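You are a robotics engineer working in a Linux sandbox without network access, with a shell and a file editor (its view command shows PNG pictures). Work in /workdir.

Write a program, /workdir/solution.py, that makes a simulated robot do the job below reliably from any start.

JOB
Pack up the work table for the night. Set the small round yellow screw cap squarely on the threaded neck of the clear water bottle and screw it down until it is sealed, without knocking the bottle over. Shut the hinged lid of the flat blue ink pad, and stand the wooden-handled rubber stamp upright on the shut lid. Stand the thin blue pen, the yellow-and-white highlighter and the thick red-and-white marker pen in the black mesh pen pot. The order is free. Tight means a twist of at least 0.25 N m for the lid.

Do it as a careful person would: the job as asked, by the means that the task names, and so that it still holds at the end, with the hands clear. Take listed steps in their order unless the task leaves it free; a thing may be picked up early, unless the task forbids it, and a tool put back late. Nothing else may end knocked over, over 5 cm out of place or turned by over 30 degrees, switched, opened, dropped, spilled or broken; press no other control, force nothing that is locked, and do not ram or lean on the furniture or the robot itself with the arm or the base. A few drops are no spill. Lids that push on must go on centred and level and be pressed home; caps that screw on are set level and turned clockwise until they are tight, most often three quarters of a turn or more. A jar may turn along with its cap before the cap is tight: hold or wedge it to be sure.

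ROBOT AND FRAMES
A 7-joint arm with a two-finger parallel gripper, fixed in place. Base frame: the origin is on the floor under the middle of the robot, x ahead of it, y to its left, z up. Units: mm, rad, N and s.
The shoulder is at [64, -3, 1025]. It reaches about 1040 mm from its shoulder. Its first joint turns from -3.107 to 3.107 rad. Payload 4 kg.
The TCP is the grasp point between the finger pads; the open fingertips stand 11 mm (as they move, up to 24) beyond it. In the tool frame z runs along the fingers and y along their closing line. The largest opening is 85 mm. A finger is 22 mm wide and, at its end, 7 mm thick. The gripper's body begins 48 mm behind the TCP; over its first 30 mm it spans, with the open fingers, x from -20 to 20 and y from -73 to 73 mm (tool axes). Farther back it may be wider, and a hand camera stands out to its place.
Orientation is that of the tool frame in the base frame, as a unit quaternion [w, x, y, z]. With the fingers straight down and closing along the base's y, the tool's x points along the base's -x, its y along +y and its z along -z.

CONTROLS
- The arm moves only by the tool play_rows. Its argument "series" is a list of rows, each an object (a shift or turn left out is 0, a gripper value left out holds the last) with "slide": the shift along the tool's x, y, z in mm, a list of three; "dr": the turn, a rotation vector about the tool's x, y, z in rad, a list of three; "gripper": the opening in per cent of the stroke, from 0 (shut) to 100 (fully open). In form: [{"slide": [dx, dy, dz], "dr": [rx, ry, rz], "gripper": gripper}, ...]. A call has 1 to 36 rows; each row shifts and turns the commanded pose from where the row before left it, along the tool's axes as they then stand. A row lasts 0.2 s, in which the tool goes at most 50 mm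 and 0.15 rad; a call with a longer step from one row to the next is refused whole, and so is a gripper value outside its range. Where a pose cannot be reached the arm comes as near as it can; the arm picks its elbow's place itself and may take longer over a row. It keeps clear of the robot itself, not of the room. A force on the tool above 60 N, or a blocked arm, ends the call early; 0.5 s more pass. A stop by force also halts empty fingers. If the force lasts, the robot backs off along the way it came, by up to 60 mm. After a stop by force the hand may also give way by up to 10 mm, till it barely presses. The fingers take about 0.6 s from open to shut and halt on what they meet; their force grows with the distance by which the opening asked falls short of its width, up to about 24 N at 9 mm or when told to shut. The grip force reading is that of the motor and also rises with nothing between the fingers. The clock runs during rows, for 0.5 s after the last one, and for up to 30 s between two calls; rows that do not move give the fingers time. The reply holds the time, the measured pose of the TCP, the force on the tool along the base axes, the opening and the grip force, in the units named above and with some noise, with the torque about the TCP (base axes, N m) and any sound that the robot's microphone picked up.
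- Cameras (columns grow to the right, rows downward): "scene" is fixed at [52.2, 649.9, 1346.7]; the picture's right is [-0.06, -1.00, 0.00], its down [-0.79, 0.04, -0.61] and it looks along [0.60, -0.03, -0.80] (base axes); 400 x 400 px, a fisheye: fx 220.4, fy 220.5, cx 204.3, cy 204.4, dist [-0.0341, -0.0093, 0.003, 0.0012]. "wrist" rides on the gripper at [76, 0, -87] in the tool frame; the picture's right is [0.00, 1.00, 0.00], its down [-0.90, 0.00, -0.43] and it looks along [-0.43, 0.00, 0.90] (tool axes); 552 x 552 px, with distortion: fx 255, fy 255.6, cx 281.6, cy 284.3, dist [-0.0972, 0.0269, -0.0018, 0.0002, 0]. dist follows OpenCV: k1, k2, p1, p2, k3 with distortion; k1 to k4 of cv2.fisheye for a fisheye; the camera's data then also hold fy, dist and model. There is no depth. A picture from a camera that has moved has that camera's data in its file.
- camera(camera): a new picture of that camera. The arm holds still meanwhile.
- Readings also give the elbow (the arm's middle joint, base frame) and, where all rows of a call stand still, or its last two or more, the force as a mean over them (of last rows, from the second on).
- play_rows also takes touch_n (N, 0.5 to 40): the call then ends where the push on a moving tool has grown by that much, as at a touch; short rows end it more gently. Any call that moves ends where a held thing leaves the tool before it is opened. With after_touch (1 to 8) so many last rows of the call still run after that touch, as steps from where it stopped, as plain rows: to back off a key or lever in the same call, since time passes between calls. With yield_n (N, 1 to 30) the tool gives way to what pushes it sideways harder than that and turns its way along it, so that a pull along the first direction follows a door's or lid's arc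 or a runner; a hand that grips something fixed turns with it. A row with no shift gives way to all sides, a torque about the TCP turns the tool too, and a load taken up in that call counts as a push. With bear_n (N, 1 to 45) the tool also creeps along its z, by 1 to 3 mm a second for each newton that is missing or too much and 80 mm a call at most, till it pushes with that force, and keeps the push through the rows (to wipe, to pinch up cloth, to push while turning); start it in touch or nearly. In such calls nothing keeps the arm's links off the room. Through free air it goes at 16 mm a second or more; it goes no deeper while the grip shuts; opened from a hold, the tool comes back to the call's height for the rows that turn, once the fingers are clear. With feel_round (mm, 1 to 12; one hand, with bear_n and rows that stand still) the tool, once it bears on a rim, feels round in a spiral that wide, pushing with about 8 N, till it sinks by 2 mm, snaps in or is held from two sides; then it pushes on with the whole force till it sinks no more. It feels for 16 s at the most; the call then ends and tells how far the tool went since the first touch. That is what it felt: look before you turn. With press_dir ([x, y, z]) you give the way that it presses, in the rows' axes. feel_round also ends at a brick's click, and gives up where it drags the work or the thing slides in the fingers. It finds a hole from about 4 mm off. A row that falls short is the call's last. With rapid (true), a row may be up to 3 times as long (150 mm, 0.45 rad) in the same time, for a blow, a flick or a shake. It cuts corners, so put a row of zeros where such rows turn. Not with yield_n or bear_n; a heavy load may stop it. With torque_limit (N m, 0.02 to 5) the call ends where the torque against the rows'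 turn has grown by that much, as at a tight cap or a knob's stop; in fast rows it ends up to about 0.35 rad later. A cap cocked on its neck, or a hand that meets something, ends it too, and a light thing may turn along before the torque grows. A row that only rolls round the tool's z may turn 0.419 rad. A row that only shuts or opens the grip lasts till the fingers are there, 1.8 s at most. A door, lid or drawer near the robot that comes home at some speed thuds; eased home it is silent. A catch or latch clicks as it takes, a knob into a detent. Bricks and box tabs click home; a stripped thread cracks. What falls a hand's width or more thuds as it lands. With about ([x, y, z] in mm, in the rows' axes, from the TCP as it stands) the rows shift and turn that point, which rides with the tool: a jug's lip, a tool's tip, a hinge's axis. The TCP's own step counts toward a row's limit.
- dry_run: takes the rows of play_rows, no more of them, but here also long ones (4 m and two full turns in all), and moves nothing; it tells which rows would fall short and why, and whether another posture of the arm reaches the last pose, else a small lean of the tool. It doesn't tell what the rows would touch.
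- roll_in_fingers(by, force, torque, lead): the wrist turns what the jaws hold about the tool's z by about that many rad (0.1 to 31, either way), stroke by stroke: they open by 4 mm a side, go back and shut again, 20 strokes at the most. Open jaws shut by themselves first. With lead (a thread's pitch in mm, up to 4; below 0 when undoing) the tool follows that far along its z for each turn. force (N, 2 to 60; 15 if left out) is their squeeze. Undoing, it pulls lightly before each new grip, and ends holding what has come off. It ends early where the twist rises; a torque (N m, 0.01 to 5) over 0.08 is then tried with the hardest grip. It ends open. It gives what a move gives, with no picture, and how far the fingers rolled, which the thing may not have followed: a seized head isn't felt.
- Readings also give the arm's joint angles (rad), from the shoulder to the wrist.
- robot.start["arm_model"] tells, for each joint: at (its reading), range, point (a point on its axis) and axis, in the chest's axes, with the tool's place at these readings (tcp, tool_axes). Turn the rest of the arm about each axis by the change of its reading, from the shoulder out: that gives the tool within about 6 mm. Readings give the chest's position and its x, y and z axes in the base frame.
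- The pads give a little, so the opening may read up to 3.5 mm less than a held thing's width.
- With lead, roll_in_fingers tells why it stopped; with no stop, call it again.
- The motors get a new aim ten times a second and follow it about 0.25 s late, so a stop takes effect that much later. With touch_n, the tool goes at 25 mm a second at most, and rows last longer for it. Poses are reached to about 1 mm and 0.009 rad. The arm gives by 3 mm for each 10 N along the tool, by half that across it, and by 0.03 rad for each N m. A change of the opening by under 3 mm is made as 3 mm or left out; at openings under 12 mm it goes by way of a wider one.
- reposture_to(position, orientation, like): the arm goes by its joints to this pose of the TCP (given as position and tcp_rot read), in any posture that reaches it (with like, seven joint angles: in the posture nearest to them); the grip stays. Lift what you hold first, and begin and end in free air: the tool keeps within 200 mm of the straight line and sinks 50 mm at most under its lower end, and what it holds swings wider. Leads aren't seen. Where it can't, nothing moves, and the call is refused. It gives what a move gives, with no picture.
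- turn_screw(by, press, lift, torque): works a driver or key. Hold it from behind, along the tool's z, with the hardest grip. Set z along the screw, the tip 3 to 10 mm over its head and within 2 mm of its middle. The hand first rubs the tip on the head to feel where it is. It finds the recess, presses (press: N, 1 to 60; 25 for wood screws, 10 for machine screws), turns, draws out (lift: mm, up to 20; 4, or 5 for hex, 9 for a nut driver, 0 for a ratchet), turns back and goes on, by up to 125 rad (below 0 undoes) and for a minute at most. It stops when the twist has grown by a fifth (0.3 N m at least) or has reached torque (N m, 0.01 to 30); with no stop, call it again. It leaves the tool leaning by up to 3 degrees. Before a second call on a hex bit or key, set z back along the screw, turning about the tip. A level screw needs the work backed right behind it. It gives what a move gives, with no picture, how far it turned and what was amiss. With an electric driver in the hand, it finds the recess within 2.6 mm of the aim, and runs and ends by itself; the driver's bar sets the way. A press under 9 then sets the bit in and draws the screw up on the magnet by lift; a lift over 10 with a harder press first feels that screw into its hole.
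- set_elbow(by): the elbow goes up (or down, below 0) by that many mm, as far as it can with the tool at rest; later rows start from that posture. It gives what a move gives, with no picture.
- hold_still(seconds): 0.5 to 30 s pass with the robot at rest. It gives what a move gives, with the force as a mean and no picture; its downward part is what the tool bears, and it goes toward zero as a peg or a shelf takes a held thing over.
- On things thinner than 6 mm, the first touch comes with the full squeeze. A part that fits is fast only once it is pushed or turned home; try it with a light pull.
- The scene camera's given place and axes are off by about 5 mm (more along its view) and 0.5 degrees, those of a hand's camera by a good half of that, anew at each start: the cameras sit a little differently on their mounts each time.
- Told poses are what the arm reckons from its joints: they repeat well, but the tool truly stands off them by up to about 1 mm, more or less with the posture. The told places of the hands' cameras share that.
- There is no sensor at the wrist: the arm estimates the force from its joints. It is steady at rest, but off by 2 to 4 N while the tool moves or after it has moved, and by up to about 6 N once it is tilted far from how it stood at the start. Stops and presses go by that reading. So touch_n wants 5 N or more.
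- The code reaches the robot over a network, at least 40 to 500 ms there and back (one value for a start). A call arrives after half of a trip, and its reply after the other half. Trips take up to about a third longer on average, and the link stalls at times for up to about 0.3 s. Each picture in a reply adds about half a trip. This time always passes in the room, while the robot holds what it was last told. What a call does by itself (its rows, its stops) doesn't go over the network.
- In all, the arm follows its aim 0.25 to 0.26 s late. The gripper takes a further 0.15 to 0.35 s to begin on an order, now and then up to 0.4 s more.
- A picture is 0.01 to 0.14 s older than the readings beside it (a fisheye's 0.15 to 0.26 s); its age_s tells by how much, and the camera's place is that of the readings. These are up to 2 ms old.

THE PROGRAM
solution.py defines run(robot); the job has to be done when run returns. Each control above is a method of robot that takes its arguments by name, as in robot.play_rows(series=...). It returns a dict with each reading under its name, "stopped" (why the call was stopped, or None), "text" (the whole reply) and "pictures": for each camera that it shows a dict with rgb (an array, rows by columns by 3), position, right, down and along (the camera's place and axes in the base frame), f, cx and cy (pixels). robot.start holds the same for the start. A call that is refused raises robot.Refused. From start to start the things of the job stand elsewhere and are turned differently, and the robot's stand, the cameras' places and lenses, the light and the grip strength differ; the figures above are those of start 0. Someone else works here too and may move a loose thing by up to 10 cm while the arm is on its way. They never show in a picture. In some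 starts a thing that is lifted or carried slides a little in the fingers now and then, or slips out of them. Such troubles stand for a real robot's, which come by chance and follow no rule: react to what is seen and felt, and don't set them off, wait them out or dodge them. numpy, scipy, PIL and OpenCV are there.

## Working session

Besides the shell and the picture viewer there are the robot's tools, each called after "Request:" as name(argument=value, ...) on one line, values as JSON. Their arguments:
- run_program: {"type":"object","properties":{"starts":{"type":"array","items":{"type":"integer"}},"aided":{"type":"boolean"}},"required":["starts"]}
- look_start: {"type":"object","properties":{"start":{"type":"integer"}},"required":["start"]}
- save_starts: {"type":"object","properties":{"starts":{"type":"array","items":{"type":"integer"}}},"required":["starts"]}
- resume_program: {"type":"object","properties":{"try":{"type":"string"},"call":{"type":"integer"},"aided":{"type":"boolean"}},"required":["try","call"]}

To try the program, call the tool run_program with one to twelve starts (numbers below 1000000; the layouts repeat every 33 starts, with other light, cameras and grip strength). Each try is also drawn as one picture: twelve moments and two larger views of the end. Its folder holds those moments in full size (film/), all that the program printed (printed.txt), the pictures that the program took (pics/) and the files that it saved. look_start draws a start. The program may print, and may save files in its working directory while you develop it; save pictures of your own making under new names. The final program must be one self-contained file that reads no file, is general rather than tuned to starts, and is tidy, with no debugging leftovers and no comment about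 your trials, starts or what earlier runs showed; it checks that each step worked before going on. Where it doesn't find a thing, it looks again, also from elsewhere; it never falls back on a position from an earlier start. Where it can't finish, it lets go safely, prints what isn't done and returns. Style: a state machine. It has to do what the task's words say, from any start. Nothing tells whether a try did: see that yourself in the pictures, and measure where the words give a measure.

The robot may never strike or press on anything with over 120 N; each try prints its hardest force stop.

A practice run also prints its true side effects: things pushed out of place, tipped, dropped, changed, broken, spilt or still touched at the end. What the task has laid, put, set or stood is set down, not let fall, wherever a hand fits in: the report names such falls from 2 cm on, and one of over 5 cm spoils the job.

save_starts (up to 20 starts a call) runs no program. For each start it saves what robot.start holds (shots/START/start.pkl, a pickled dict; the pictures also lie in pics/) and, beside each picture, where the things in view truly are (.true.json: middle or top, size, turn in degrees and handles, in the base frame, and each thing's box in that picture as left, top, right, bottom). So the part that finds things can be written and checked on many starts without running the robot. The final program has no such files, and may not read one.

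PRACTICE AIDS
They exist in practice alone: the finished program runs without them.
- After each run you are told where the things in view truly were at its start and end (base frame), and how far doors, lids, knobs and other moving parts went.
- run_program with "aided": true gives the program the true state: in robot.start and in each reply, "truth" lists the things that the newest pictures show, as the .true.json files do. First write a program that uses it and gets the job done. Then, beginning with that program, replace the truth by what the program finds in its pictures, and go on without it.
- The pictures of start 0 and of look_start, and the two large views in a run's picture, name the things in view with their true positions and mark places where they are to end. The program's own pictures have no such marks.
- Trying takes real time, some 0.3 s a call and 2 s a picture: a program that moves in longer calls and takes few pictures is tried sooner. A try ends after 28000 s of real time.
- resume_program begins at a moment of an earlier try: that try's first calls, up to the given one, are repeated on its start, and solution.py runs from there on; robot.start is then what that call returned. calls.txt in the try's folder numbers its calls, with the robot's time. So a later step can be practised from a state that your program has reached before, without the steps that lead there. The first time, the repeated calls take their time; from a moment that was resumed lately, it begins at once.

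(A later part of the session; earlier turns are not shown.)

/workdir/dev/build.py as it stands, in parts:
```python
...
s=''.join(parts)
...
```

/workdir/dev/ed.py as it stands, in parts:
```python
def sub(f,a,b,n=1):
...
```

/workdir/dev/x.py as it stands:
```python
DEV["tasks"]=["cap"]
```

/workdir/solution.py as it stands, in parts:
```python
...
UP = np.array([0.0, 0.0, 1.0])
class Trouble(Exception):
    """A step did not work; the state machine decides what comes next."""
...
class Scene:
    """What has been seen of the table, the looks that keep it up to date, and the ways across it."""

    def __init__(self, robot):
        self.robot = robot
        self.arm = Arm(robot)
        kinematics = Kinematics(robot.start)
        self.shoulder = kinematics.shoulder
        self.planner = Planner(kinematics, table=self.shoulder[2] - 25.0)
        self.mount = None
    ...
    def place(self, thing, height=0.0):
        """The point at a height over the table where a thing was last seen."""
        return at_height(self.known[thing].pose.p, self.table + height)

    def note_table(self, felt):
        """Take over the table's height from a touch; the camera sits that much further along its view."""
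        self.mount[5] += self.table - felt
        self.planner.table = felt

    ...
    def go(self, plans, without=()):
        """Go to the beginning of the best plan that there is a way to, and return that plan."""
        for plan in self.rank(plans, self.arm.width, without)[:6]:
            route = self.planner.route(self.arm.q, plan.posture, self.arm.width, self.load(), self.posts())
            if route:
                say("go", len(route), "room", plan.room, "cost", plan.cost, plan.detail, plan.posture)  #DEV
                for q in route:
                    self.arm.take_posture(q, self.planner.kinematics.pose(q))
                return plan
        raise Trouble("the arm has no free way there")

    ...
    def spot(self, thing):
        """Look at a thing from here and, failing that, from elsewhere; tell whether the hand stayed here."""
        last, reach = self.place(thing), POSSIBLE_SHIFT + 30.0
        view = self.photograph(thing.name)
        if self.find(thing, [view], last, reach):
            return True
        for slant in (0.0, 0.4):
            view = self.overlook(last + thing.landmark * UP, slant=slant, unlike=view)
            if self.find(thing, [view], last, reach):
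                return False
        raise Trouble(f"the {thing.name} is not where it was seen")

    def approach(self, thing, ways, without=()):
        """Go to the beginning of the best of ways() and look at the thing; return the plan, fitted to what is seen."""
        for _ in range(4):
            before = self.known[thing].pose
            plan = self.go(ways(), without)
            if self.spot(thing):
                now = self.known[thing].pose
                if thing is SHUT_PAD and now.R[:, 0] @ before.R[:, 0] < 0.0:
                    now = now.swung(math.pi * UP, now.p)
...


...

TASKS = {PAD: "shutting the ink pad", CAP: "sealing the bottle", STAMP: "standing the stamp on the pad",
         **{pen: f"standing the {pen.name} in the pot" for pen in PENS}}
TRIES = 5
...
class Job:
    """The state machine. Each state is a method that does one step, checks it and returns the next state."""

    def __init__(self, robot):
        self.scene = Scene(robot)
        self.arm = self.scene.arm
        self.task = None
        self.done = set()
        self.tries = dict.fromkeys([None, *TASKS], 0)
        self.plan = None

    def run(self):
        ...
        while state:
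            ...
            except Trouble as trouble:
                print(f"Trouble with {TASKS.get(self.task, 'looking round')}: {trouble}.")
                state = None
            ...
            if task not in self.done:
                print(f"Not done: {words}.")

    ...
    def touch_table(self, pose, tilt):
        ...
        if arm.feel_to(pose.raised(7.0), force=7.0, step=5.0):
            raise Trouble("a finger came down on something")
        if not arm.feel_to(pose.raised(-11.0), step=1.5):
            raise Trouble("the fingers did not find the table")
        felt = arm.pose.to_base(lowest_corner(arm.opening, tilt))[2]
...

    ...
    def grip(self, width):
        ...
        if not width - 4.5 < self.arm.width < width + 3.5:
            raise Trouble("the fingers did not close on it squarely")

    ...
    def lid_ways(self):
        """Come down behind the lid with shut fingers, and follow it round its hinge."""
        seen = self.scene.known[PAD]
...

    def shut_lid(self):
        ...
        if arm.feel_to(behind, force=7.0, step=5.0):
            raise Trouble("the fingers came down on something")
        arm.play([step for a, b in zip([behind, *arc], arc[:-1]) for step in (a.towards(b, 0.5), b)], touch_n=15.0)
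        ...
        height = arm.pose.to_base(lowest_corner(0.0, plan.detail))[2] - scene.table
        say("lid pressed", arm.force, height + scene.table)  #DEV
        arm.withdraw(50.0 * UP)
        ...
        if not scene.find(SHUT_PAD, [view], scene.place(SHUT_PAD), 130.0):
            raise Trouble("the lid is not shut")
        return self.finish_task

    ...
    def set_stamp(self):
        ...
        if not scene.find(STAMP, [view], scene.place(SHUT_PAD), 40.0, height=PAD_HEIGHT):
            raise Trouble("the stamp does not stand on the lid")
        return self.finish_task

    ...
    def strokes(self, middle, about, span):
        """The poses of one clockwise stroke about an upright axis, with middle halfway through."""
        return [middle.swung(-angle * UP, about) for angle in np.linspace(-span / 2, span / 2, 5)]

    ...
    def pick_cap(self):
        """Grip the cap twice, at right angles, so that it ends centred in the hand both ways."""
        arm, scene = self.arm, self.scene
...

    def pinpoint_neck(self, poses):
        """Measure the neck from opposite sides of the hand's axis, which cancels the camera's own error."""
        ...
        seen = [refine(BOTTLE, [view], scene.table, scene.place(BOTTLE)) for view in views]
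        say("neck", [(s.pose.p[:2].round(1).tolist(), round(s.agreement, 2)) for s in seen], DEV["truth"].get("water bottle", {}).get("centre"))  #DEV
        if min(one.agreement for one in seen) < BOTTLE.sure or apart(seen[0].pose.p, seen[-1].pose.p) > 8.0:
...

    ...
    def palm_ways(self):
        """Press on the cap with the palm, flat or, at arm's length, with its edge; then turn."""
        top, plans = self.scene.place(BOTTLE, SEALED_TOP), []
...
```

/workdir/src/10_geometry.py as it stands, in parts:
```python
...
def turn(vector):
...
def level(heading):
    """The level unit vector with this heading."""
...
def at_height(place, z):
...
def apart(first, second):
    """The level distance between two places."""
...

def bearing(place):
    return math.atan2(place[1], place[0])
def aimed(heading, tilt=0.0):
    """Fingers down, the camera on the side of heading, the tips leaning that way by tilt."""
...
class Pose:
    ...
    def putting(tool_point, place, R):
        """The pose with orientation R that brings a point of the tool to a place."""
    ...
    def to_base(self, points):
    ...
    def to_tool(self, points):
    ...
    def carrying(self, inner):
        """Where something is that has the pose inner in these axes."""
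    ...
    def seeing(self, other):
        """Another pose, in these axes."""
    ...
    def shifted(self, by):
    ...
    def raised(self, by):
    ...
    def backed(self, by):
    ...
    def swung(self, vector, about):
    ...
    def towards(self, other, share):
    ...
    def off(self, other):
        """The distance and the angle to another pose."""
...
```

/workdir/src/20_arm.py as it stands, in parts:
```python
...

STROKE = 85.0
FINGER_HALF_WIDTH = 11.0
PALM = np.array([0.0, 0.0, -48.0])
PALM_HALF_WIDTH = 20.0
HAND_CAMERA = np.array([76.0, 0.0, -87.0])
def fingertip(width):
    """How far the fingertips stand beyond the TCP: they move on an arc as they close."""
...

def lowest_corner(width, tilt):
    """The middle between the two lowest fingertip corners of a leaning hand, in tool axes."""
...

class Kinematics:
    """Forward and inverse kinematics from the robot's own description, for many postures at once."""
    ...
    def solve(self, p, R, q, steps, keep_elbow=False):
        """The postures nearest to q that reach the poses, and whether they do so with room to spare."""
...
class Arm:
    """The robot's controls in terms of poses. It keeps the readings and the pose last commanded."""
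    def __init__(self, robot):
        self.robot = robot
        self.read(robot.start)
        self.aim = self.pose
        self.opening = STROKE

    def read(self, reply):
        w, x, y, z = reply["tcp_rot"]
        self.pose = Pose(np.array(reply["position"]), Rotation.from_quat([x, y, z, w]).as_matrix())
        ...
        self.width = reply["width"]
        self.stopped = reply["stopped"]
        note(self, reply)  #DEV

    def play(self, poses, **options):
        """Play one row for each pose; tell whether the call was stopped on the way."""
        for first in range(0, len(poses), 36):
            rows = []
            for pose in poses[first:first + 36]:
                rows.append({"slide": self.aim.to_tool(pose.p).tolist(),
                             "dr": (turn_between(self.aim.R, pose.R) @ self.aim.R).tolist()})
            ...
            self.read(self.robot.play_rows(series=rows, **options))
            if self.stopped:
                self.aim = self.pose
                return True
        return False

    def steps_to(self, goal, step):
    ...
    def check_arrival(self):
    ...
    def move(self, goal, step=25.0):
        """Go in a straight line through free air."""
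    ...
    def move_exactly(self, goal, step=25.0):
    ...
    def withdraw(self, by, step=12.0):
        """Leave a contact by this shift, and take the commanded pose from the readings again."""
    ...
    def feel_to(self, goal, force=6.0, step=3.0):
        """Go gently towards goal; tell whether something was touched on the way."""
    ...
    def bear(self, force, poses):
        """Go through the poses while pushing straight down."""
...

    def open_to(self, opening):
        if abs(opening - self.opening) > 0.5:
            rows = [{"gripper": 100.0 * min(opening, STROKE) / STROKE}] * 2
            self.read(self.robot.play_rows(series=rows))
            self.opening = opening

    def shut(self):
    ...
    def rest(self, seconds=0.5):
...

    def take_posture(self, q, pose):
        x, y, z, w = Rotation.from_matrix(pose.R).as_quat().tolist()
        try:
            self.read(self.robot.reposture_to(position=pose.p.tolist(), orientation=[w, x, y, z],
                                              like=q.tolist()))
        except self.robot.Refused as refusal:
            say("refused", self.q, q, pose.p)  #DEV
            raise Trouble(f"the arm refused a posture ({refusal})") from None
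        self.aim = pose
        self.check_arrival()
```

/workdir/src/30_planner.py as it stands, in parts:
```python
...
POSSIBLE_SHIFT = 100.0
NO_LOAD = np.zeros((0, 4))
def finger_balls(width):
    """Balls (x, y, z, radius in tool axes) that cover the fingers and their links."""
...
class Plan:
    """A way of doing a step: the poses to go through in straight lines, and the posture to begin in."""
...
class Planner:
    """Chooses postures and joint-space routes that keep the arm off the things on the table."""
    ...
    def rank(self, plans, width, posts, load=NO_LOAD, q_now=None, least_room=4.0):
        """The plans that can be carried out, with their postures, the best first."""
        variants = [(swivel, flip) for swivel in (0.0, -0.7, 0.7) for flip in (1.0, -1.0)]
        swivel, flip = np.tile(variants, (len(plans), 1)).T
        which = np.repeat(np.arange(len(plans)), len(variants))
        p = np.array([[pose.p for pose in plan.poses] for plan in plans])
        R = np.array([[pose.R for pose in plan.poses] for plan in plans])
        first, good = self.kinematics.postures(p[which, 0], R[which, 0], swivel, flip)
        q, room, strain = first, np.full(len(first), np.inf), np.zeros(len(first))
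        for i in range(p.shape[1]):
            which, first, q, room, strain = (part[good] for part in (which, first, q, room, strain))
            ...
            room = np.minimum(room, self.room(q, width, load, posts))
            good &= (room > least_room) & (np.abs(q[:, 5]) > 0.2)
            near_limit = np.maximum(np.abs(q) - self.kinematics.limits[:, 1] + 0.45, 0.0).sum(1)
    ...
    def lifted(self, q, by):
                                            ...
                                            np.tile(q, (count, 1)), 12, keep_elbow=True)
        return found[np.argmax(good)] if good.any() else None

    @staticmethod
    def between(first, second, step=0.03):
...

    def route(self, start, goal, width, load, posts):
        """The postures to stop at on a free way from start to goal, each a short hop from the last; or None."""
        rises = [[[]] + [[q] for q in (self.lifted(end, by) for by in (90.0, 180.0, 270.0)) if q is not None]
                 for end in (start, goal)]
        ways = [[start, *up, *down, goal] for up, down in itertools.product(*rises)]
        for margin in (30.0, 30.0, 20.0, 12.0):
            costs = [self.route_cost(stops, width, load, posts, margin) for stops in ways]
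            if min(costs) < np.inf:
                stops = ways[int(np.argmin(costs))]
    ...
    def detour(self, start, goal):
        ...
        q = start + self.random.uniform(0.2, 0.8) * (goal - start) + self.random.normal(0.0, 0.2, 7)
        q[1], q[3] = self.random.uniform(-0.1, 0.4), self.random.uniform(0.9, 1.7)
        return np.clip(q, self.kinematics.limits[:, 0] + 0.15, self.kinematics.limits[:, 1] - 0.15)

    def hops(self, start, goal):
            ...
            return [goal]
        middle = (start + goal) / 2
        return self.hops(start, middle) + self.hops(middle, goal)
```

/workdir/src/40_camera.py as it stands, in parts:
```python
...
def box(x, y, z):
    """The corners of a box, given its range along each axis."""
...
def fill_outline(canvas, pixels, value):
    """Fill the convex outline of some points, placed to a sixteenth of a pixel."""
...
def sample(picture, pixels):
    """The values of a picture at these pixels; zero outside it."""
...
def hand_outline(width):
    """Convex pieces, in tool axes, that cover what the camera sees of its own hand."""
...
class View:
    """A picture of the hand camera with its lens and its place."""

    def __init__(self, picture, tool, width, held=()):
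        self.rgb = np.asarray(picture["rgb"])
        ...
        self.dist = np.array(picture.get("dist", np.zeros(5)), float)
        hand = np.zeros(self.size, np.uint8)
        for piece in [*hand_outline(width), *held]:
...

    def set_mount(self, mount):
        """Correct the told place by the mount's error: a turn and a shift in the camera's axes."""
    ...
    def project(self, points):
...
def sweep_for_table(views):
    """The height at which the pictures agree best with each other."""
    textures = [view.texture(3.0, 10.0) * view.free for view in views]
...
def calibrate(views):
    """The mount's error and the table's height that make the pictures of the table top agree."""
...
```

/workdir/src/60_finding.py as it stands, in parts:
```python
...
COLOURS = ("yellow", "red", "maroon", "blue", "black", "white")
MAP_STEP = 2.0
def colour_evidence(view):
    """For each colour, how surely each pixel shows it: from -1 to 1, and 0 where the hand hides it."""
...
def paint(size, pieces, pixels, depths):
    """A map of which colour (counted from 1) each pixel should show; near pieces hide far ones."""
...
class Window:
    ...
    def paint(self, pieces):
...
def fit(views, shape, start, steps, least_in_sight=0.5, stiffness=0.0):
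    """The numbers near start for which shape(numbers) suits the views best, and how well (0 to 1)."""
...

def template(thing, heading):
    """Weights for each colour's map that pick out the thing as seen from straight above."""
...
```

View /workdir/pics/pot.png

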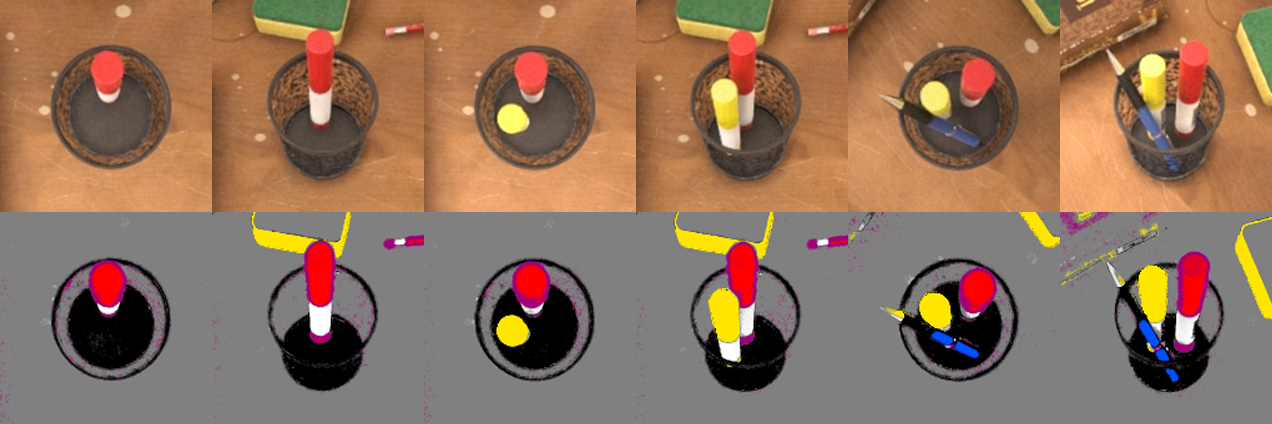

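```bash
cd /workdir; cp -r src src_v1; cat > src/50_things.py <<'E'
# ---------------------------------------------------------------------------- the things

def turned(*profile):
    """A convex round body about z, from (height, radius) pairs."""
    angles = np.linspace(0.0, 2 * math.pi, 20, endpoint=False)
    return np.array([(radius * math.cos(a), radius * math.sin(a), z) for z, radius in profile for a in angles])


def hoop(inner, outer, bottom, top):
    """A ring about z, as convex pieces."""
    corners = np.stack([turned((z, radius)) for radius in (inner, outer) for z in (bottom, top)], 1)
    return list(np.hstack([corners, np.roll(corners, 1, 0)]))


@dataclass(frozen=True, eq=False)
class Thing:
    """A thing in one of the forms in which it can rest. Its origin is in the part that is searched for."""
    name: str
    pieces: list        # (colour, convex piece) pairs that pictures are compared with
    bulk: np.ndarray    # (x, y, z, radius): balls that cover a loose thing, or else tops of upright cylinders
    rest: float         # the height of its origin over what it rests on
    radius: float       # half its largest extent
    sure: float         # the least agreement with the pictures that counts as finding it
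    width: float = 0.0  # its width between the fingers, if it is a loose thing
    headings: int = 1   # in how many headings it is searched for
    pitch: float = 0.0  # how far it is turned from upright

    def at(self, pose):
        return [(colour, pose.to_base(piece)) for colour, piece in self.pieces]

    def posts_at(self, pose):
        """Upright cylinders (x, y, radius, top) that the hand keeps off."""
        centres, radii = pose.to_base(self.bulk[:, :3]), self.bulk[:, 3]
        return list(np.column_stack([centres[:, :2], radii, centres[:, 2] + radii * (self.width > 0.0)]))


def upright(name, rest, pieces, bulk, **more):
    """A thing whose pieces and bulk are given from its foot up."""
    return Thing(name, [(colour, piece - rest * UP) for colour, piece in pieces],
                 np.array(bulk, float) - (0.0, 0.0, rest, 0.0), rest, **more)


def lying_pen(name, length, radius, sure, *bands):
    along = np.linspace(radius - length / 2, length / 2 - radius, 8)
    return Thing(name, [(colour, turned((start, radius), (end, radius))) for colour, start, end in bands],
                 np.array([(0.0, 0.0, z, radius + 1.0) for z in along]), radius, length / 2, sure,
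                 width=2 * radius, headings=36, pitch=-math.pi / 2)


CAP_SEAT, SEALED_TOP = 207.0, 217.0
POT_INSIDE, POT_FLOOR, POT_RIM, PEN_TOPS = 36.0, 7.0, 98.0, 150.0
PAD_HEIGHT = 15.5
HINGE, LID_REACH, LID_THICKNESS = np.array([0.0, 36.0, 0.0]), 72.0, 6.5

CAP = upright("cap", 6.5, [("yellow", turned((0.0, 16.0), (11.5, 16.0), (13.0, 14.5)))],
              [(x, y, 6.5, 8.0) for x in (-7, 7) for y in (-7, 7)], radius=16.0, sure=0.8, width=32.0)
OPEN_CAP = replace(CAP, pitch=-math.pi)
CAP_ON_EDGE = replace(CAP, pitch=-math.pi / 2, rest=16.0, headings=18)

BOTTLE = upright("bottle", 199.0, [("yellow", piece) for piece in hoop(14.0, 16.3, 196.7, 201.7)],
                 [(0, 0, 170, 33), (0, 0, 190, 25), (0, 0, 220, 17)], radius=33.0, sure=0.35)
CAPPED_BOTTLE = upright("bottle", 212.0, [("yellow", turned((196.7, 16.3), (201.7, 16.3))),
                                          ("yellow", turned((205.0, 16.0), (216.5, 16.0), (218.0, 14.5)))],
                        [(0, 0, 170, 33), (0, 0, 190, 25), (0, 0, 220, 17)], radius=33.0, sure=0.7)

POT = upright("pen pot", 5.0, [("black", piece) for piece in [turned((0.0, 39.0), (POT_FLOOR, 39.0)),
                                                             *hoop(POT_INSIDE, 40.5, POT_RIM - 5.0, POT_RIM)]],
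              [(0, 0, POT_RIM, 41)], radius=41.0, sure=0.55)

STAMP = upright("stamp", 62.0, [("maroon", turned((20.0, 6.5), (40.0, 6.5))),
                                ("maroon", turned((38.0, 6.5), (52.0, 11.5), (63.0, 13.6), (70.0, 12.0), (75.0, 6.0)))],
                [(0, 0, 62, 14), (0, 0, 38, 10), *((x, y, 11, 14) for x in (-15, 15) for y in (-15, 15))],
                radius=37.0, sure=0.6, width=28.0)
LYING_STAMP = replace(STAMP, pitch=-math.pi / 2, rest=13.6, radius=45.0, headings=24)

PAD_BULK = [(x, y, PAD_HEIGHT, 23) for x in (-38, 0, 38) for y in (-19, 19)]
SHUT_PAD = upright("ink pad", 9.0, [("black", box((-55.0, 55.0), (-36.0, 36.0), (0.0, PAD_HEIGHT)))],
                   PAD_BULK, radius=66.0, sure=0.55, headings=36)
PAD = upright("ink pad", 9.0, [("black", box((-55.0, 55.0), (-36.0, 36.0), (0.0, 8.0))),
                               ("blue", box((-50.3, 50.3), (-31.0, 31.0), (10.0,)))],
              PAD_BULK + [(x, 52, 82, 20) for x in (-42, -14, 14, 42)], radius=66.0, sure=0.55, headings=36)

MARKER = lying_pen("marker pen", 134.0, 9.0, 0.5, ("red", -67.0, -51.0), ("white", -51.0, 13.0), ("red", 13.0, 67.0))
HIGHLIGHTER = lying_pen("highlighter", 121.0, 8.5, 0.5,
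                        ("yellow", -60.5, -45.0), ("white", -45.0, 11.0), ("yellow", 11.0, 60.5))
THIN_PEN = lying_pen("thin pen", 142.0, 5.0, 0.42, ("blue", -62.0, 22.0), ("black", 22.0, 54.0))
PENS = (MARKER, HIGHLIGHTER, THIN_PEN)

FALLEN_FORMS = {CAP: (CAP, OPEN_CAP, CAP_ON_EDGE), STAMP: (STAMP, LYING_STAMP)}


def lid_pose(angle):
    """The axes of the pad's lid when it is open by angle: from the hinge, -y runs along it and z out of its back."""
    return Pose(HINGE, turn([-angle, 0.0, 0.0]))


@dataclass(frozen=True)
class Sighting:
    """How a thing rests, and how well its shape suits the pictures there."""
    form: Thing
    x: float
    y: float
    support: float
    heading: float = 0.0
    pitch: float = 0.0
    lid: float = 0.0
    agreement: float = 0.0

    @property
    def pose(self):
        return Pose(np.array([self.x, self.y, self.support + self.form.rest]),
                    turn(self.heading * UP) @ turn([0.0, self.form.pitch + self.pitch, 0.0]))

    def pieces(self):
        pose = self.pose
        pieces = self.form.at(pose)
        if self.form is PAD:
            lid = box((-55.0, 55.0), (-LID_REACH, 0.0), (0.0, LID_THICKNESS))
            pieces.append(("black", pose.carrying(lid_pose(self.lid)).to_base(lid)))
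        return pieces


E
python3 - <<'E'
import sys; sys.path.insert(0,'dev')
from ed import *
between('60_finding.py','def template(thing, heading):',None,'''def template(form, heading):
    """Weights for each colour's map that pick out a thing as seen from straight above."""
    pieces = form.at(Sighting(form, 0.0, 0.0, 0.0, heading).pose)
    half = math.ceil((form.radius + 12.0) / MAP_STEP)
    painted = paint((2 * half + 1,) * 2, pieces, [piece[:, :2] / MAP_STEP + half for _, piece in pieces],
                    [-piece[:, 2].max() for _, piece in pieces])
    around = cv2.dilate(painted, np.ones((9, 9), np.uint8)) > cv2.dilate(painted, np.ones((3, 3), np.uint8))
    around &= painted == 0
    layers = [layer for layer in np.unique(painted) if layer]
    return {layer - 1: ((painted == layer) / np.sum(painted == layer) - around / around.sum()) / len(layers)
            for layer in layers}


def likely_places(form, views, support, middle, reach, count=4):
    """Rough sightings within reach of middle, where the views, seen from above, look like the thing."""
    offsets = np.arange(-reach - form.radius, reach + form.radius, MAP_STEP)
    x, y = np.meshgrid(middle[0] + offsets, middle[1] + offsets)
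    pixels = [view.project(np.dstack([x, y, np.full(x.shape, support + form.rest)])) for view in views]
    seen = sum(sample(view.free, at).astype(np.float32) for view, at in zip(views, pixels))
    maps = {layer: sum(sample(view.evidence[layer] + view.free, at) for view, at in zip(views, pixels)) / (seen + 0.5)
            for layer in template(form, 0.0)}
    headings = np.linspace(0.0, 2 * math.pi, form.headings, endpoint=False)
    scores = np.stack([sum(cv2.filter2D(maps[layer], -1, weights) for layer, weights in template(form, heading).items())
                       for heading in headings])
    best, places = np.where(np.hypot(x - middle[0], y - middle[1]) < reach, scores.max(0), 0.0), []
    while len(places) < count and best.max() > 0.12:
        i = np.unravel_index(np.argmax(best), best.shape)
        places.append(Sighting(form, x[i], y[i], support, headings[np.argmax(scores[:, i[0], i[1]])]))
        best[np.hypot(x - x[i], y - y[i]) < 25.0] = 0.0
    if form is PAD:
        return [replace(place, heading=place.heading + flip, lid=1.8) for place in places for flip in (0.0, math.pi)]
    return places


def refine(rough, views, fallen=False):
    """Fit a sighting to the views. A fallen thing may also lie on something else, or lean on it."""
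    form = rough.form
    steps = {"x": 4.0, "y": 4.0}
    if form.headings > 1:
        steps["heading"] = 0.08
    if form is PAD:
        steps["lid"] = 0.25
    if fallen:
        steps["support"] = 5.0
        if form in (*PENS, LYING_STAMP):
            steps["pitch"] = 0.15

    def sighting(numbers):
        return replace(rough, **dict(zip(steps, numbers)))

    best, agreement = fit(views, lambda numbers: sighting(numbers).pieces(),
                          [getattr(rough, name) for name in steps], list(steps.values()))
    return replace(sighting(best), agreement=agreement)


def search(forms, views, support, middle, reach, fallen=False):
    """Sightings of a thing in any of these forms within reach of middle, the best first."""
    found = [refine(rough, views, fallen) for form in forms
             for rough in likely_places(form, views, support, middle, reach)]
    return sorted(found, key=lambda sighting: -sighting.agreement)


''')
# camera: hide held thing
sub('40_camera.py','''    def __init__(self, picture, tool, width, held=()):''','''    def __init__(self, picture, tool, width):''')
between('40_camera.py','''        hand = np.zeros(self.size, np.uint8)''','''    def set_mount''','''        self.free = np.ones(self.size, np.uint8)
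        self.evidence = []
        self.hide([tool.to_base(piece) for piece in hand_outline(width)])
        self.evidence = colour_evidence(self)

    def hide(self, pieces):
        """Leave out the part of the picture that these convex pieces cover."""
        hidden = np.zeros(self.size, np.uint8)
        for piece in pieces:
            fill_outline(hidden, self.project(piece), 1)
        self.free = self.free & (1 - cv2.dilate(hidden, np.ones((5, 5), np.uint8)))
        self.evidence = [layer * self.free for layer in self.evidence]

''')
# arm
between('20_arm.py','def lowest_corner(width, tilt):','class Kinematics','''def lowest_tip(pose, width):
    """The height of the lowest corner of the fingertips."""
    return pose.to_base([(side * FINGER_HALF_WIDTH, 0.0, fingertip(width)) for side in (-1, 1)])[:, 2].min()


''')
sub('20_arm.py','''        self.robot = robot
        self.read(robot.start)
        self.aim = self.pose
        self.opening = STROKE
''','''        self.robot = robot
        self.carrying = False
        self.clicked = False
        self.read(robot.start)
        self.aim = self.pose
        self.opening = self.width
''')
sub('20_arm.py','''        self.stopped = reply["stopped"]
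        note(self, reply)  #DEV
''','''        self.stopped = reply["stopped"]
        self.clicked |= "heard: click" in reply["text"]
        note(self, reply)  #DEV
        if self.stopped:
            self.aim = self.pose
        if self.carrying and (self.width < EMPTY or "left the tool" in (self.stopped or "")):
            self.carrying = False
            raise Trouble("it slipped out of the fingers")
''')
sub('20_arm.py','''            if self.stopped:
                self.aim = self.pose
                return True
''','''            if self.stopped:
                return True
''')
sub('20_arm.py','STROKE = 85.0\n','STROKE = 85.0\nEMPTY = 4.0\n')
sub('20_arm.py','''    def open_to(self, opening):
        if abs(opening - self.opening) > 0.5:
            rows = [{"gripper": 100.0 * min(opening, STROKE) / STROKE}] * 2
            self.read(self.robot.play_rows(series=rows))
            self.opening = opening
''','''    def open_to(self, opening):
        if abs(opening - self.opening) > 0.5:
            self.opening, self.carrying = opening, False
            self.read(self.robot.play_rows(series=[{"gripper": 100.0 * opening / STROKE}] * 2))
''')
between('20_arm.py','    def take_posture(self, q, pose):',None,'''    def take_posture(self, q, pose):
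        """Go by the joints to the posture q, which has this pose; tell whether the arm took it."""
        x, y, z, w = Rotation.from_matrix(pose.R).as_quat().tolist()
        try:
            reply = self.robot.reposture_to(position=pose.p.tolist(), orientation=[w, x, y, z], like=q.tolist())
        except self.robot.Refused:
            say("refused", self.q, q, pose.p)  #DEV
            return False
        self.aim = pose
        self.read(reply)
        self.check_arrival()
        if np.abs(self.q - q).max() > 0.3: say("other posture", self.q, q)  #DEV
        return np.abs(self.q - q).max() < 0.3


''')
sub('10_geometry.py','''def bearing(place):''','''def wrapped(angle):
    return (angle + math.pi) % (2 * math.pi) - math.pi


def bearing(place):''')
# planner
sub('30_planner.py','''        return found[np.argmax(good)] if good.any() else None
''','''        good &= self.regular(found)
        return found[np.argmax(good)] if good.any() else None

    @staticmethod
    def regular(q):
        """Whether the elbow and the wrist are bent enough for the arm to find each posture."""
        return (q[:, 3] > 0.45) & (np.abs(q[:, 5]) > 0.5)
''')
sub('30_planner.py','''    def route(self, start, goal, width, load, posts):
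        """The postures to stop at on a free way from start to goal, each a short hop from the last; or None."""''','''    def route(self, start, goal, width, load, posts, direct=True):
        """The postures to stop at on a free way from start to goal, each a short hop from the last; or None."""''')
sub('30_planner.py','''        ways = [[start, *up, *down, goal] for up, down in itertools.product(*rises)]
''','''        ways = [[start, *up, *down, goal] for up, down in itertools.product(*rises) if direct]
''')
sub('30_planner.py','''            if min(costs) < np.inf:''','''            if min(costs, default=np.inf) < np.inf:''')
sub('30_planner.py','''        q[1], q[3] = self.random.uniform(-0.1, 0.4), self.random.uniform(0.9, 1.7)
''','''        q[1], q[3] = self.random.uniform(-0.1, 0.4), self.random.uniform(0.9, 1.7)
        q[5] = math.copysign(max(abs(q[5]), 0.7), q[5])
''')
sub('30_planner.py','''        middle = (start + goal) / 2
''','''        middles = start + np.outer((0.5, 0.4, 0.6, 0.3, 0.7, 0.2, 0.8), goal - start)
        middle = middles[np.argmax(self.regular(middles))]
''')
sub('30_planner.py','(np.abs(q[:, 5]) > 0.2)','(np.abs(q[:, 5]) > 0.3)')
E
cat > src/70_scene.py <<'E'
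# ---------------------------------------------------------------------------- what the robot knows

# Where the camera surveys the table from: x, y, height over the shoulder, heading and tilt.
SURVEY = ((400, -80, 265, 0.0, 0.3), (400, 200, 265, 0.2, 0.3), (340, 470, 265, 0.5, 0.3),
          (520, 330, 205, 1.9, 0.0), (620, 220, 245, 0.3, 0.5), (580, 60, 205, -1.3, 0.0))
WORK_MIDDLE, WORK_REACH = (600.0, 200.0), 600.0
HEADINGS = np.linspace(0.0, 2 * math.pi, 18, endpoint=False)


class Hold:
    """A thing between the fingers: x and z of its origin in tool axes, and the hand's tilt that makes it upright."""

    def __init__(self, seen, hand):
        inner = hand.seeing(seen.pose)
        self.form = seen.form
        self.origin = seen.pose.p
        self.numbers = self.as_taken = np.array([inner.p[0], inner.p[2], math.atan2(inner.R[0, 2], -inner.R[2, 2])])
        self.first_seen = None

    @staticmethod
    def pose_for(numbers):
        x, z, slant = numbers
        return Pose(np.array([x, 0.0, z]), aimed(0.0).T @ turn([0.0, slant, 0.0]))

    @property
    def pose(self):
        return self.pose_for(self.numbers)

    def setting(self, origin, heading, pitches=(0.0,)):
        """The hand's pose that brings the thing's origin to a place, at the handiest of these pitches."""
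        tilt = min((wrapped(self.numbers[2] - pitch) for pitch in pitches), key=abs)
        return Pose.putting(self.pose.p, origin, aimed(heading, tilt))

    def balls(self):
        return np.column_stack([self.pose.to_base(self.form.bulk[:, :3]), self.form.bulk[:, 3]])

    def watch(self, view):
        """Follow a slide in the fingers, by comparing the thing in this view with the first one."""
        def shape(numbers):
            return self.form.at(view.tool.carrying(self.pose_for(numbers)))

        start = self.numbers if self.first_seen is None else self.first_seen + self.numbers - self.as_taken
        seen, agreement = fit([view], shape, start, (2.0, 2.0, 0.06), least_in_sight=0.2, stiffness=3.0)
        if self.first_seen is None:
            self.first_seen = seen
        pixels = [view.project(np.vstack([piece for _, piece in shape(numbers)])) for numbers in (seen, start)]
        moved = np.linalg.norm(pixels[0] - pixels[1], axis=1).mean()
        watched(self, view, seen, agreement, moved)  #DEV
        view.hide([piece for _, piece in shape(seen)])


class Scene:
    """What has been seen of the table, the looks that keep it up to date, and the ways across it."""

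    def __init__(self, robot):
        self.robot = robot
        self.arm = Arm(robot)
        kinematics = Kinematics(robot.start)
        self.shoulder = kinematics.shoulder
        self.planner = Planner(kinematics, table=self.shoulder[2] - 25.0)
        self.mount = None
        self.known = {}
        self.lost = {}
        self.free_places = []
        self.in_pot = np.zeros((0, 2))
        self.hold = None

    @property
    def table(self):
        return self.planner.table

    def place(self, thing, height=0.0):
        """The point at a height over the table where a thing was last seen."""
        return at_height(self.known[thing].pose.p, self.table + height)

    def note_table(self, felt):
        """Take over the table's height from a touch; the camera sits that much further along its view."""
        rise, self.planner.table = felt - self.table, felt
        self.mount[5] -= rise
        self.known = {thing: replace(seen, support=seen.support + rise) for thing, seen in self.known.items()}

    def lose(self, thing, near):
        """Note that a thing has to be looked for again, first near a place."""
        self.known.pop(thing, None)
        self.lost[thing] = at_height(near, self.table)

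    # ---- getting about

    def posts(self, without=()):
        posts = [post for thing, seen in self.known.items() if thing not in without
                 for post in seen.form.posts_at(seen.pose)]
        if len(self.in_pot) and POT in self.known and POT not in without:
            posts.append((*self.place(POT)[:2], 55.0, self.table + PEN_TOPS))
        return posts

    def rank(self, plans, without=(), hold=None):
        """The plans that can be carried out with the hand as it is, or with this hold, the best first."""
        hold = hold or self.hold
        self.planner.fence = max([750.0] + [seen.x + 70.0 for seen in self.known.values()]) if self.known else np.inf
        width = hold.form.width + 12.0 if hold else self.arm.width
        return self.planner.rank(plans, width, self.posts(without), hold.balls() if hold else NO_LOAD, self.arm.q)

    def go(self, plans, without=()):
        """Go to the beginning of the best plan that there is a way to, and return that plan."""
        arm, planner = self.arm, self.planner
        load = self.hold.balls() if self.hold else NO_LOAD
        for plan in self.rank(plans, without)[:6]:
            for direct in (True, False):
                route = planner.route(arm.q, plan.posture, arm.width, load, self.posts(), direct)
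                if not route:
                    break
                say("go", len(route), "room", plan.room, "cost", plan.cost, plan.posture)  #DEV
                if all(arm.take_posture(q, planner.kinematics.pose(q)) for q in route):
                    return plan
        raise Trouble("the arm has no free way there")

    # ---- looking

    def photograph(self):
        reply = self.robot.camera(camera="wrist")
        keep(reply, self.arm, "", self)  #DEV
        view = View(reply["pictures"]["wrist"], self.arm.pose, self.arm.width)
        if self.mount is not None:
            view.set_mount(self.mount)
        if self.hold:
            self.hold.watch(view)
        return view

    def survey(self):
        """Pictures of the whole table from high up, each time from other places; the first calibrate the camera."""
        views = []
        for x, y, height, heading, tilt in SURVEY:
            camera = np.array([x, y, self.shoulder[2] + height])
            if self.mount is not None:
                camera += self.planner.random.uniform(-60.0, 60.0, 3) * (1.0, 1.0, 0.0)
            self.go([Plan([Pose.putting(HAND_CAMERA, camera - inward * level(bearing(camera)), aimed(heading, tilt))],
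                          inward / 20.0) for inward in (0.0, 30.0, 60.0, 120.0)])
            views.append(self.photograph())
        if self.mount is None:
            self.mount, self.planner.table = calibrate(views)
        return views

    def overlook(self, place, distance, slant=0.0, unlike=None):
        """A picture of a place from above, at about this distance and slant, and from another side than a view."""
        plans = []
        for heading, tilt, further in itertools.product(HEADINGS, (0.0, 0.2, 0.4, 0.6, 0.8), (0.0, 60.0, 140.0)):
            camera = place - (distance + further) * aimed(heading, tilt - 0.15)[:, 2]
            cost = 3.0 * abs(tilt - 0.15 - slant) + further / 60.0
            if unlike:
                cost += max(0.0, 4.0 - 10.0 * apart(camera, unlike.camera.p) / distance)
            plans.append(Plan([Pose.putting(HAND_CAMERA, camera, aimed(heading, tilt))], cost))
        self.go(plans)
        return self.photograph()

    def look_round(self, place, distance):
        """Two pictures of a place, from above and at a slant."""
        above = self.overlook(place, distance)
        return [above, self.overlook(place, distance, 0.45, unlike=above)]

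    def accept(self, thing, found):
        """Note the best of some sightings if it is good enough, and tell whether it is."""
        report(self, thing, found)  #DEV
        if not found or found[0].agreement < found[0].form.sure:
            return False
        self.known[thing] = found[0]
        self.lost.pop(thing, None)
        return True

    def track(self, thing, views):
        """Tell whether the views show a known thing, where it was or moved aside, and note where."""
        last = self.known[thing]
        found = [refine(last, views)]
        if found[0].agreement < last.form.sure + 0.15 or apart(found[0].pose.p, last.pose.p) > 6.0:
            found += search([last.form], views, last.support, last.pose.p, POSSIBLE_SHIFT + 30.0)
        return self.accept(thing, sorted(found, key=lambda sighting: -sighting.agreement))

    def locate(self, thing, forms):
        """Search for a thing near where it was lost, then all over the table; tell whether it was found."""
        near, views = self.lost.get(thing), []
        for middle, reach in ([] if near is None else [(near, 250.0)]) + [(WORK_MIDDLE, WORK_REACH)]:
            views += self.survey() if middle is WORK_MIDDLE else self.look_round(middle, 400.0)
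            candidates = search(forms, views, self.table, middle, reach)
            report(self, thing, candidates)  #DEV
            for _ in range(2):
                candidates = [one for one in candidates if one.agreement > 0.55 * one.form.sure]
                if not candidates:
                    break
                if self.inspect(thing, forms, candidates[0].pose.p):
                    return True
                candidates = [one for one in candidates if apart(one.pose.p, candidates[0].pose.p) > 45.0]
        return False

    def inspect(self, thing, forms, place):
        """Look closely at what may be the thing, to see how it rests; tell whether it is the thing."""
        views = self.look_round(place, 250.0)
        found = search(forms, views, self.table, place, 45.0, fallen=thing.width > 0.0)
        if found and abs(found[0].support - self.table) < 4.0:
            flat = found[0].form in PENS and abs(found[0].pitch) < 0.1
            found[0] = refine(replace(found[0], support=self.table, pitch=0.0 if flat else found[0].pitch), views)
        return self.accept(thing, found)

    def approach(self, thing, ways, without=()):
        """Go to the beginning of the best of ways() and look at the thing; return the plan, fitted to what is seen."""
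        for _ in range(4):
            before = self.known[thing]
            plan = self.go(ways(), without)
            view = self.photograph()
            if self.track(thing, [view]):
                old, new = before.pose, self.known[thing].pose
                distance, angle = old.off(new)
                if distance < 10.0 and angle < 0.15:
                    return replace(plan, poses=[new.carrying(old.seeing(pose)) for pose in plan.poses])
            elif not self.track(thing, [self.overlook(before.pose.p, 380.0, unlike=view)]):
                self.lose(thing, before.pose.p)
                raise Trouble(f"the {thing.name} is not where it was seen")
        raise Trouble(f"the {thing.name} is not seen in one place for long")

    def pinpoint(self, thing, poses):
        """Measure a round thing from opposite sides of the hand's axis, which cancels the camera's own error."""
        seen = []
        for pose in poses:
            self.arm.move(pose)
            self.arm.rest()
            seen.append(refine(self.known[thing], [self.photograph()]))
        first, last = seen[0], seen[-1]
        say("pinpoint", [(s.pose.p[:2].round(1).tolist(), round(s.agreement, 2)) for s in seen], DEV["truth"].get("water bottle", {}).get("centre"))  #DEV
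        if min(first.agreement, last.agreement) < first.form.sure or apart(first.pose.p, last.pose.p) > 9.0:
            raise Trouble(f"the {thing.name} is not seen in the same place twice")
        self.known[thing] = replace(first, x=(first.x + last.x) / 2, y=(first.y + last.y) / 2)

    def look_into_pot(self):
        """The pens that stand in the pot; note as well which spots in it are taken."""
        views = self.look_round(self.place(POT, POT_RIM), 230.0)
        if not self.track(POT, views):
            self.lose(POT, self.place(POT))
            raise Trouble("the pen pot is not where it was seen")
        pot, areas = self.place(POT), dict.fromkeys(PENS, 0.0)
        layers = {pen: COLOURS.index(pen.pieces[0][0]) for pen in PENS}
        for view, pen in itertools.product(views, PENS):
            inside = np.zeros(view.size, np.uint8)
            fill_outline(inside, view.project(pot + turned((POT_FLOOR, 30.0), (POT_RIM, POT_INSIDE))), 1)
            per_pixel = (np.linalg.norm(pot + POT_RIM * UP - view.camera.p) / view.focal[0]) ** 2
            areas[pen] += per_pixel * np.sum(inside & (view.evidence[layers[pen]] > 0.3))
        offsets = np.dstack(np.meshgrid(*[np.arange(-44.0, 45.0, 4.0)] * 2, [PEN_TOPS - 25.0]))
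        pixels = views[0].project(pot + offsets)
        taken = np.max([sample(views[0].evidence[layer], pixels) for layer in layers.values()], axis=0) > 0.3
        self.in_pot = offsets[taken & (np.hypot(offsets[..., 0], offsets[..., 1]) < 44.0), :2]
        say("in pot", {pen.name: int(area) for pen, area in areas.items()}, len(self.in_pot))  #DEV
        return {pen for pen, area in areas.items() if area > 60.0}


E
cat > src/80_job.py <<'E'
# ---------------------------------------------------------------------------- ways to handle the things

PEN_GRIPS = (114.0, 102.0, 85.0, 65.0, 45.0, 25.0)
FLIP_TILT = 0.95


def grasps(seen):
    """Ways to grip a loose thing as it rests: each a cost, and poses of the hand that all hold it alike."""
    form, origin, axis = seen.form, seen.pose.p, seen.pose.R[:, 2]
    tip = fingertip(form.width)
    if form is STAMP:
        for tilt in (0.0, 0.25, 0.45, 0.65, 0.85):
            yield 3.0 * tilt, [Pose.putting((0.0, 0.0, 6.0), origin, aimed(heading, tilt)) for heading in HEADINGS]
    elif form in (CAP, OPEN_CAP):
        for tilt in (0.0, 0.25, 0.4, 0.55, 0.7, FLIP_TILT):
            inset = FINGER_HALF_WIDTH * max(1.0 - tilt / 0.7, 0.1)
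            place = at_height(origin, seen.support + 1.5 + inset * math.sin(tilt))
            yield 8.0 * tilt, [Pose.putting((inset - FINGER_HALF_WIDTH, 0.0, tip), place, aimed(heading, tilt))
                               for heading in HEADINGS]
    elif form is CAP_ON_EDGE:
        for side, (tilt, point) in itertools.product((1.0, -1.0), ((FLIP_TILT, (6.0, 0.0, tip)), (0.0, (0.0, 0.0, tip - 8.0)))):
            yield 3.0 - 3.0 * side, [Pose.putting(point, origin - 2.0 * side * axis, aimed(bearing(-side * axis), tilt))]
    else:
        if form is LYING_STAMP:
            spots = [(0.0, origin, -axis)]
        else:
            spots = [((PEN_GRIPS[0] - grip) / 6.0 + 0.5 * ((end > 0) != (form is THIN_PEN)),
                      origin + (form.radius - grip) * end * axis, end * axis)
                     for grip in PEN_GRIPS for end in (-1.0, 1.0) if end * axis[2] < 0.4]
        for (cost, place, down), tilt in itertools.product(spots, (0.0, 0.3, 0.45, 0.6, 0.85)):
            corner = (-FINGER_HALF_WIDTH * (tilt > 0.0), 0.0, tip)
            yield cost + 3.0 * abs(tilt - 0.45), [Pose.putting(corner, place - min(form.rest - 1.0, 11.0) * UP,
                                                               aimed(bearing(down), tilt))]


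def pick_path(grasp):
    return [grasp.backed(110.0), grasp.raised(28.0), grasp, grasp.raised(30.0), grasp.raised(30.0).backed(60.0)]


def centring_paths(grasp, cap):
    """Paths that first grip the cap from straight above, at right angles to the grasp that lifts it."""
    along = Pose.putting((0.0, 0.0, fingertip(CAP.width)), cap - 5.0 * UP, aimed(bearing(grasp.R[:, 0])))
    for side in (-1.0, 1.0):
        across, half = (along.swung(side * share * math.pi * UP, cap) for share in (0.5, 0.25))
        yield [*pick_path(across)[:3], half, along, *pick_path(grasp)[2:]]


def stroke(middle, about, span):
    """The poses of one clockwise stroke about an upright axis, with middle halfway through."""
    return [middle.swung(-angle * UP, about) for angle in np.linspace(-span / 2, span / 2, 3 + int(span / 0.7))]


def looks_at_neck(neck, R):
    """Three poses over the neck that differ by quarter turns about the hand's axis; the last has orientation R."""
    look = Pose.putting((0.0, 0.0, 92.0), neck, R)
    return [look.swung(share * math.pi * R[:, 2], look.p) for share in (1.0, 0.5, 0.0)]


def lid_ways(scene):
    """Come down behind the lid with shut fingers, and follow it round its hinge."""
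    seen = scene.known[PAD]
    tip = box((-FINGER_HALF_WIDTH, FINGER_HALF_WIDTH), (-7.5, 7.5), (fingertip(0.0) - 12.0, fingertip(0.0)))
    back = seen.pose.R[:, 1]
    plans = []
    for quarter, tilt in itertools.product(np.arange(0.0, 4.0, 0.5), (0.0, -0.25, 0.25, -0.5, 0.5, 0.7)):
        heading = seen.heading + quarter * math.pi / 2
        R, arc = aimed(heading, tilt), []
        for angle in np.linspace(seen.lid, 0.0, 12):
            lid = seen.pose.carrying(lid_pose(angle))
            pose = Pose.putting((0.0, 0.0, fingertip(0.0)), lid.to_base((0.0, -58.0, 0.0)), R)
            arc.append(pose.shifted((LID_THICKNESS - lid.to_tool(pose.to_base(tip))[:, 2].min()) * lid.R[:, 2]))
        over_lid = max(R[:, 2] @ back, 0.0)
        behind = arc[0].shifted((16.0 + 25.0 * over_lid) * back)
        look = Pose.putting(HAND_CAMERA, seen.pose.p + 250.0 * UP - 150.0 * math.tan(tilt) * level(heading), R)
        plans.append(Plan([look, behind.raised(45.0), behind, *arc], 2.0 * abs(tilt) + 4.0 * over_lid + quarter % 1.0))
    return plans


def stamp_ways(scene, hold):
    plans = []
    for heading in HEADINGS:
        stand = hold.setting(scene.place(PAD, PAD_HEIGHT + STAMP.rest), heading)
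        look = stand.raised(100.0).shifted(60.0 * (stand.R[:, 2] @ level(heading) - 1.0) * level(heading))
        plans.append(Plan([look, stand.raised(30.0), stand, stand.backed(70.0)]))
    return plans


def pen_ways(scene, hold):
    """Lower the pen into the freest part of the pot, the fingers staying above its rim."""
    pot, plans = scene.place(POT), []
    hand = np.vstack([finger_balls(hold.form.width + 12.0), hold.balls()])
    for heading in HEADINGS:
        middle = hold.setting(pot + (POT_FLOOR + hold.form.radius) * UP, heading, (0.0, math.pi))
        short = scene.table + POT_RIM + 4.0 - lowest_tip(middle, hold.form.width)
        if short > 12.0:
            return []
        choices = []
        for angle in HEADINGS[::2]:
            stand = middle.shifted(17.0 * level(angle) + max(short, 0.0) * UP)
            balls = stand.to_base(hand[:, :3]) - pot
            gaps = np.linalg.norm(balls[:, None, :2] - scene.in_pot, axis=2) - hand[:, 3:]
            gap = gaps[balls[:, 2] - hand[:, 3] < PEN_TOPS].min(initial=30.0)
            choices.append((3.0 * math.exp(-gap / 8.0) - 0.05 * math.cos(angle - heading), stand))
        cost, stand = min(choices, key=lambda choice: choice[0])
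        above = stand.raised(150.0)
        for side in (-1.0, 1.0):
            look = above.swung(0.55 * above.R[:, 1], above.p).shifted(75.0 * side * above.R[:, 1])
            plans.append(Plan([look, above, stand.raised(75.0), stand, stand.backed(60.0)], cost))
    return plans


def cap_ways(scene, hold):
    """Look at the neck from two sides, then come down on it and turn as far as the arm can."""
    seat, plans = scene.place(BOTTLE, CAP_SEAT + CAP.rest), []
    for heading, span in itertools.product(HEADINGS, (3.8, 1.8, 0.8)):
        poses = stroke(hold.setting(seat, heading), seat, span)
        plans.append(Plan([*looks_at_neck(scene.place(BOTTLE, BOTTLE.rest), poses[0].R), poses[0].raised(25.0), *poses],
                          1.0 / span, span))
    return plans


def palm_ways(scene):
    """Press on the cap with the palm, flat or, at arm's length, with its edge; then turn."""
    top, plans = scene.place(BOTTLE, SEALED_TOP), []
    for heading, (tilt, span) in itertools.product(HEADINGS, ((0.0, 3.6), (0.0, 1.8), (0.3, 0.9), (0.45, 0.9), (0.6, 0.9))):
        if DEV.get("tilt", tilt) != tilt: continue  #DEV
        point = PALM - (PALM_HALF_WIDTH * (tilt > 0.0), 0.0, 0.0)
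        poses = stroke(Pose.putting(point, top, aimed(heading, tilt)), top, span)
        plans.append(Plan([*looks_at_neck(top, poses[0].R), poses[0].raised(15.0), *poses],
                          8.0 * tilt + 1.0 / span, (point, span)))
    return plans


def table_ways(scene, hold, form):
    """Set the thing down in this form, where it was taken or where a loose thing lay at first."""
    plans, middle = [], np.mean(scene.free_places, axis=0)
    for place, heading in itertools.product([hold.origin, *scene.free_places], HEADINGS):
        stand = hold.setting(at_height(place, scene.table + form.rest), heading, (form.pitch, -form.pitch))
        short = scene.table + 1.0 - lowest_tip(stand, form.width)
        if short < 8.0 and (place is not hold.origin or place[2] < scene.table + hold.form.rest + 4.0):
            stand = stand.raised(max(short, 0.0))
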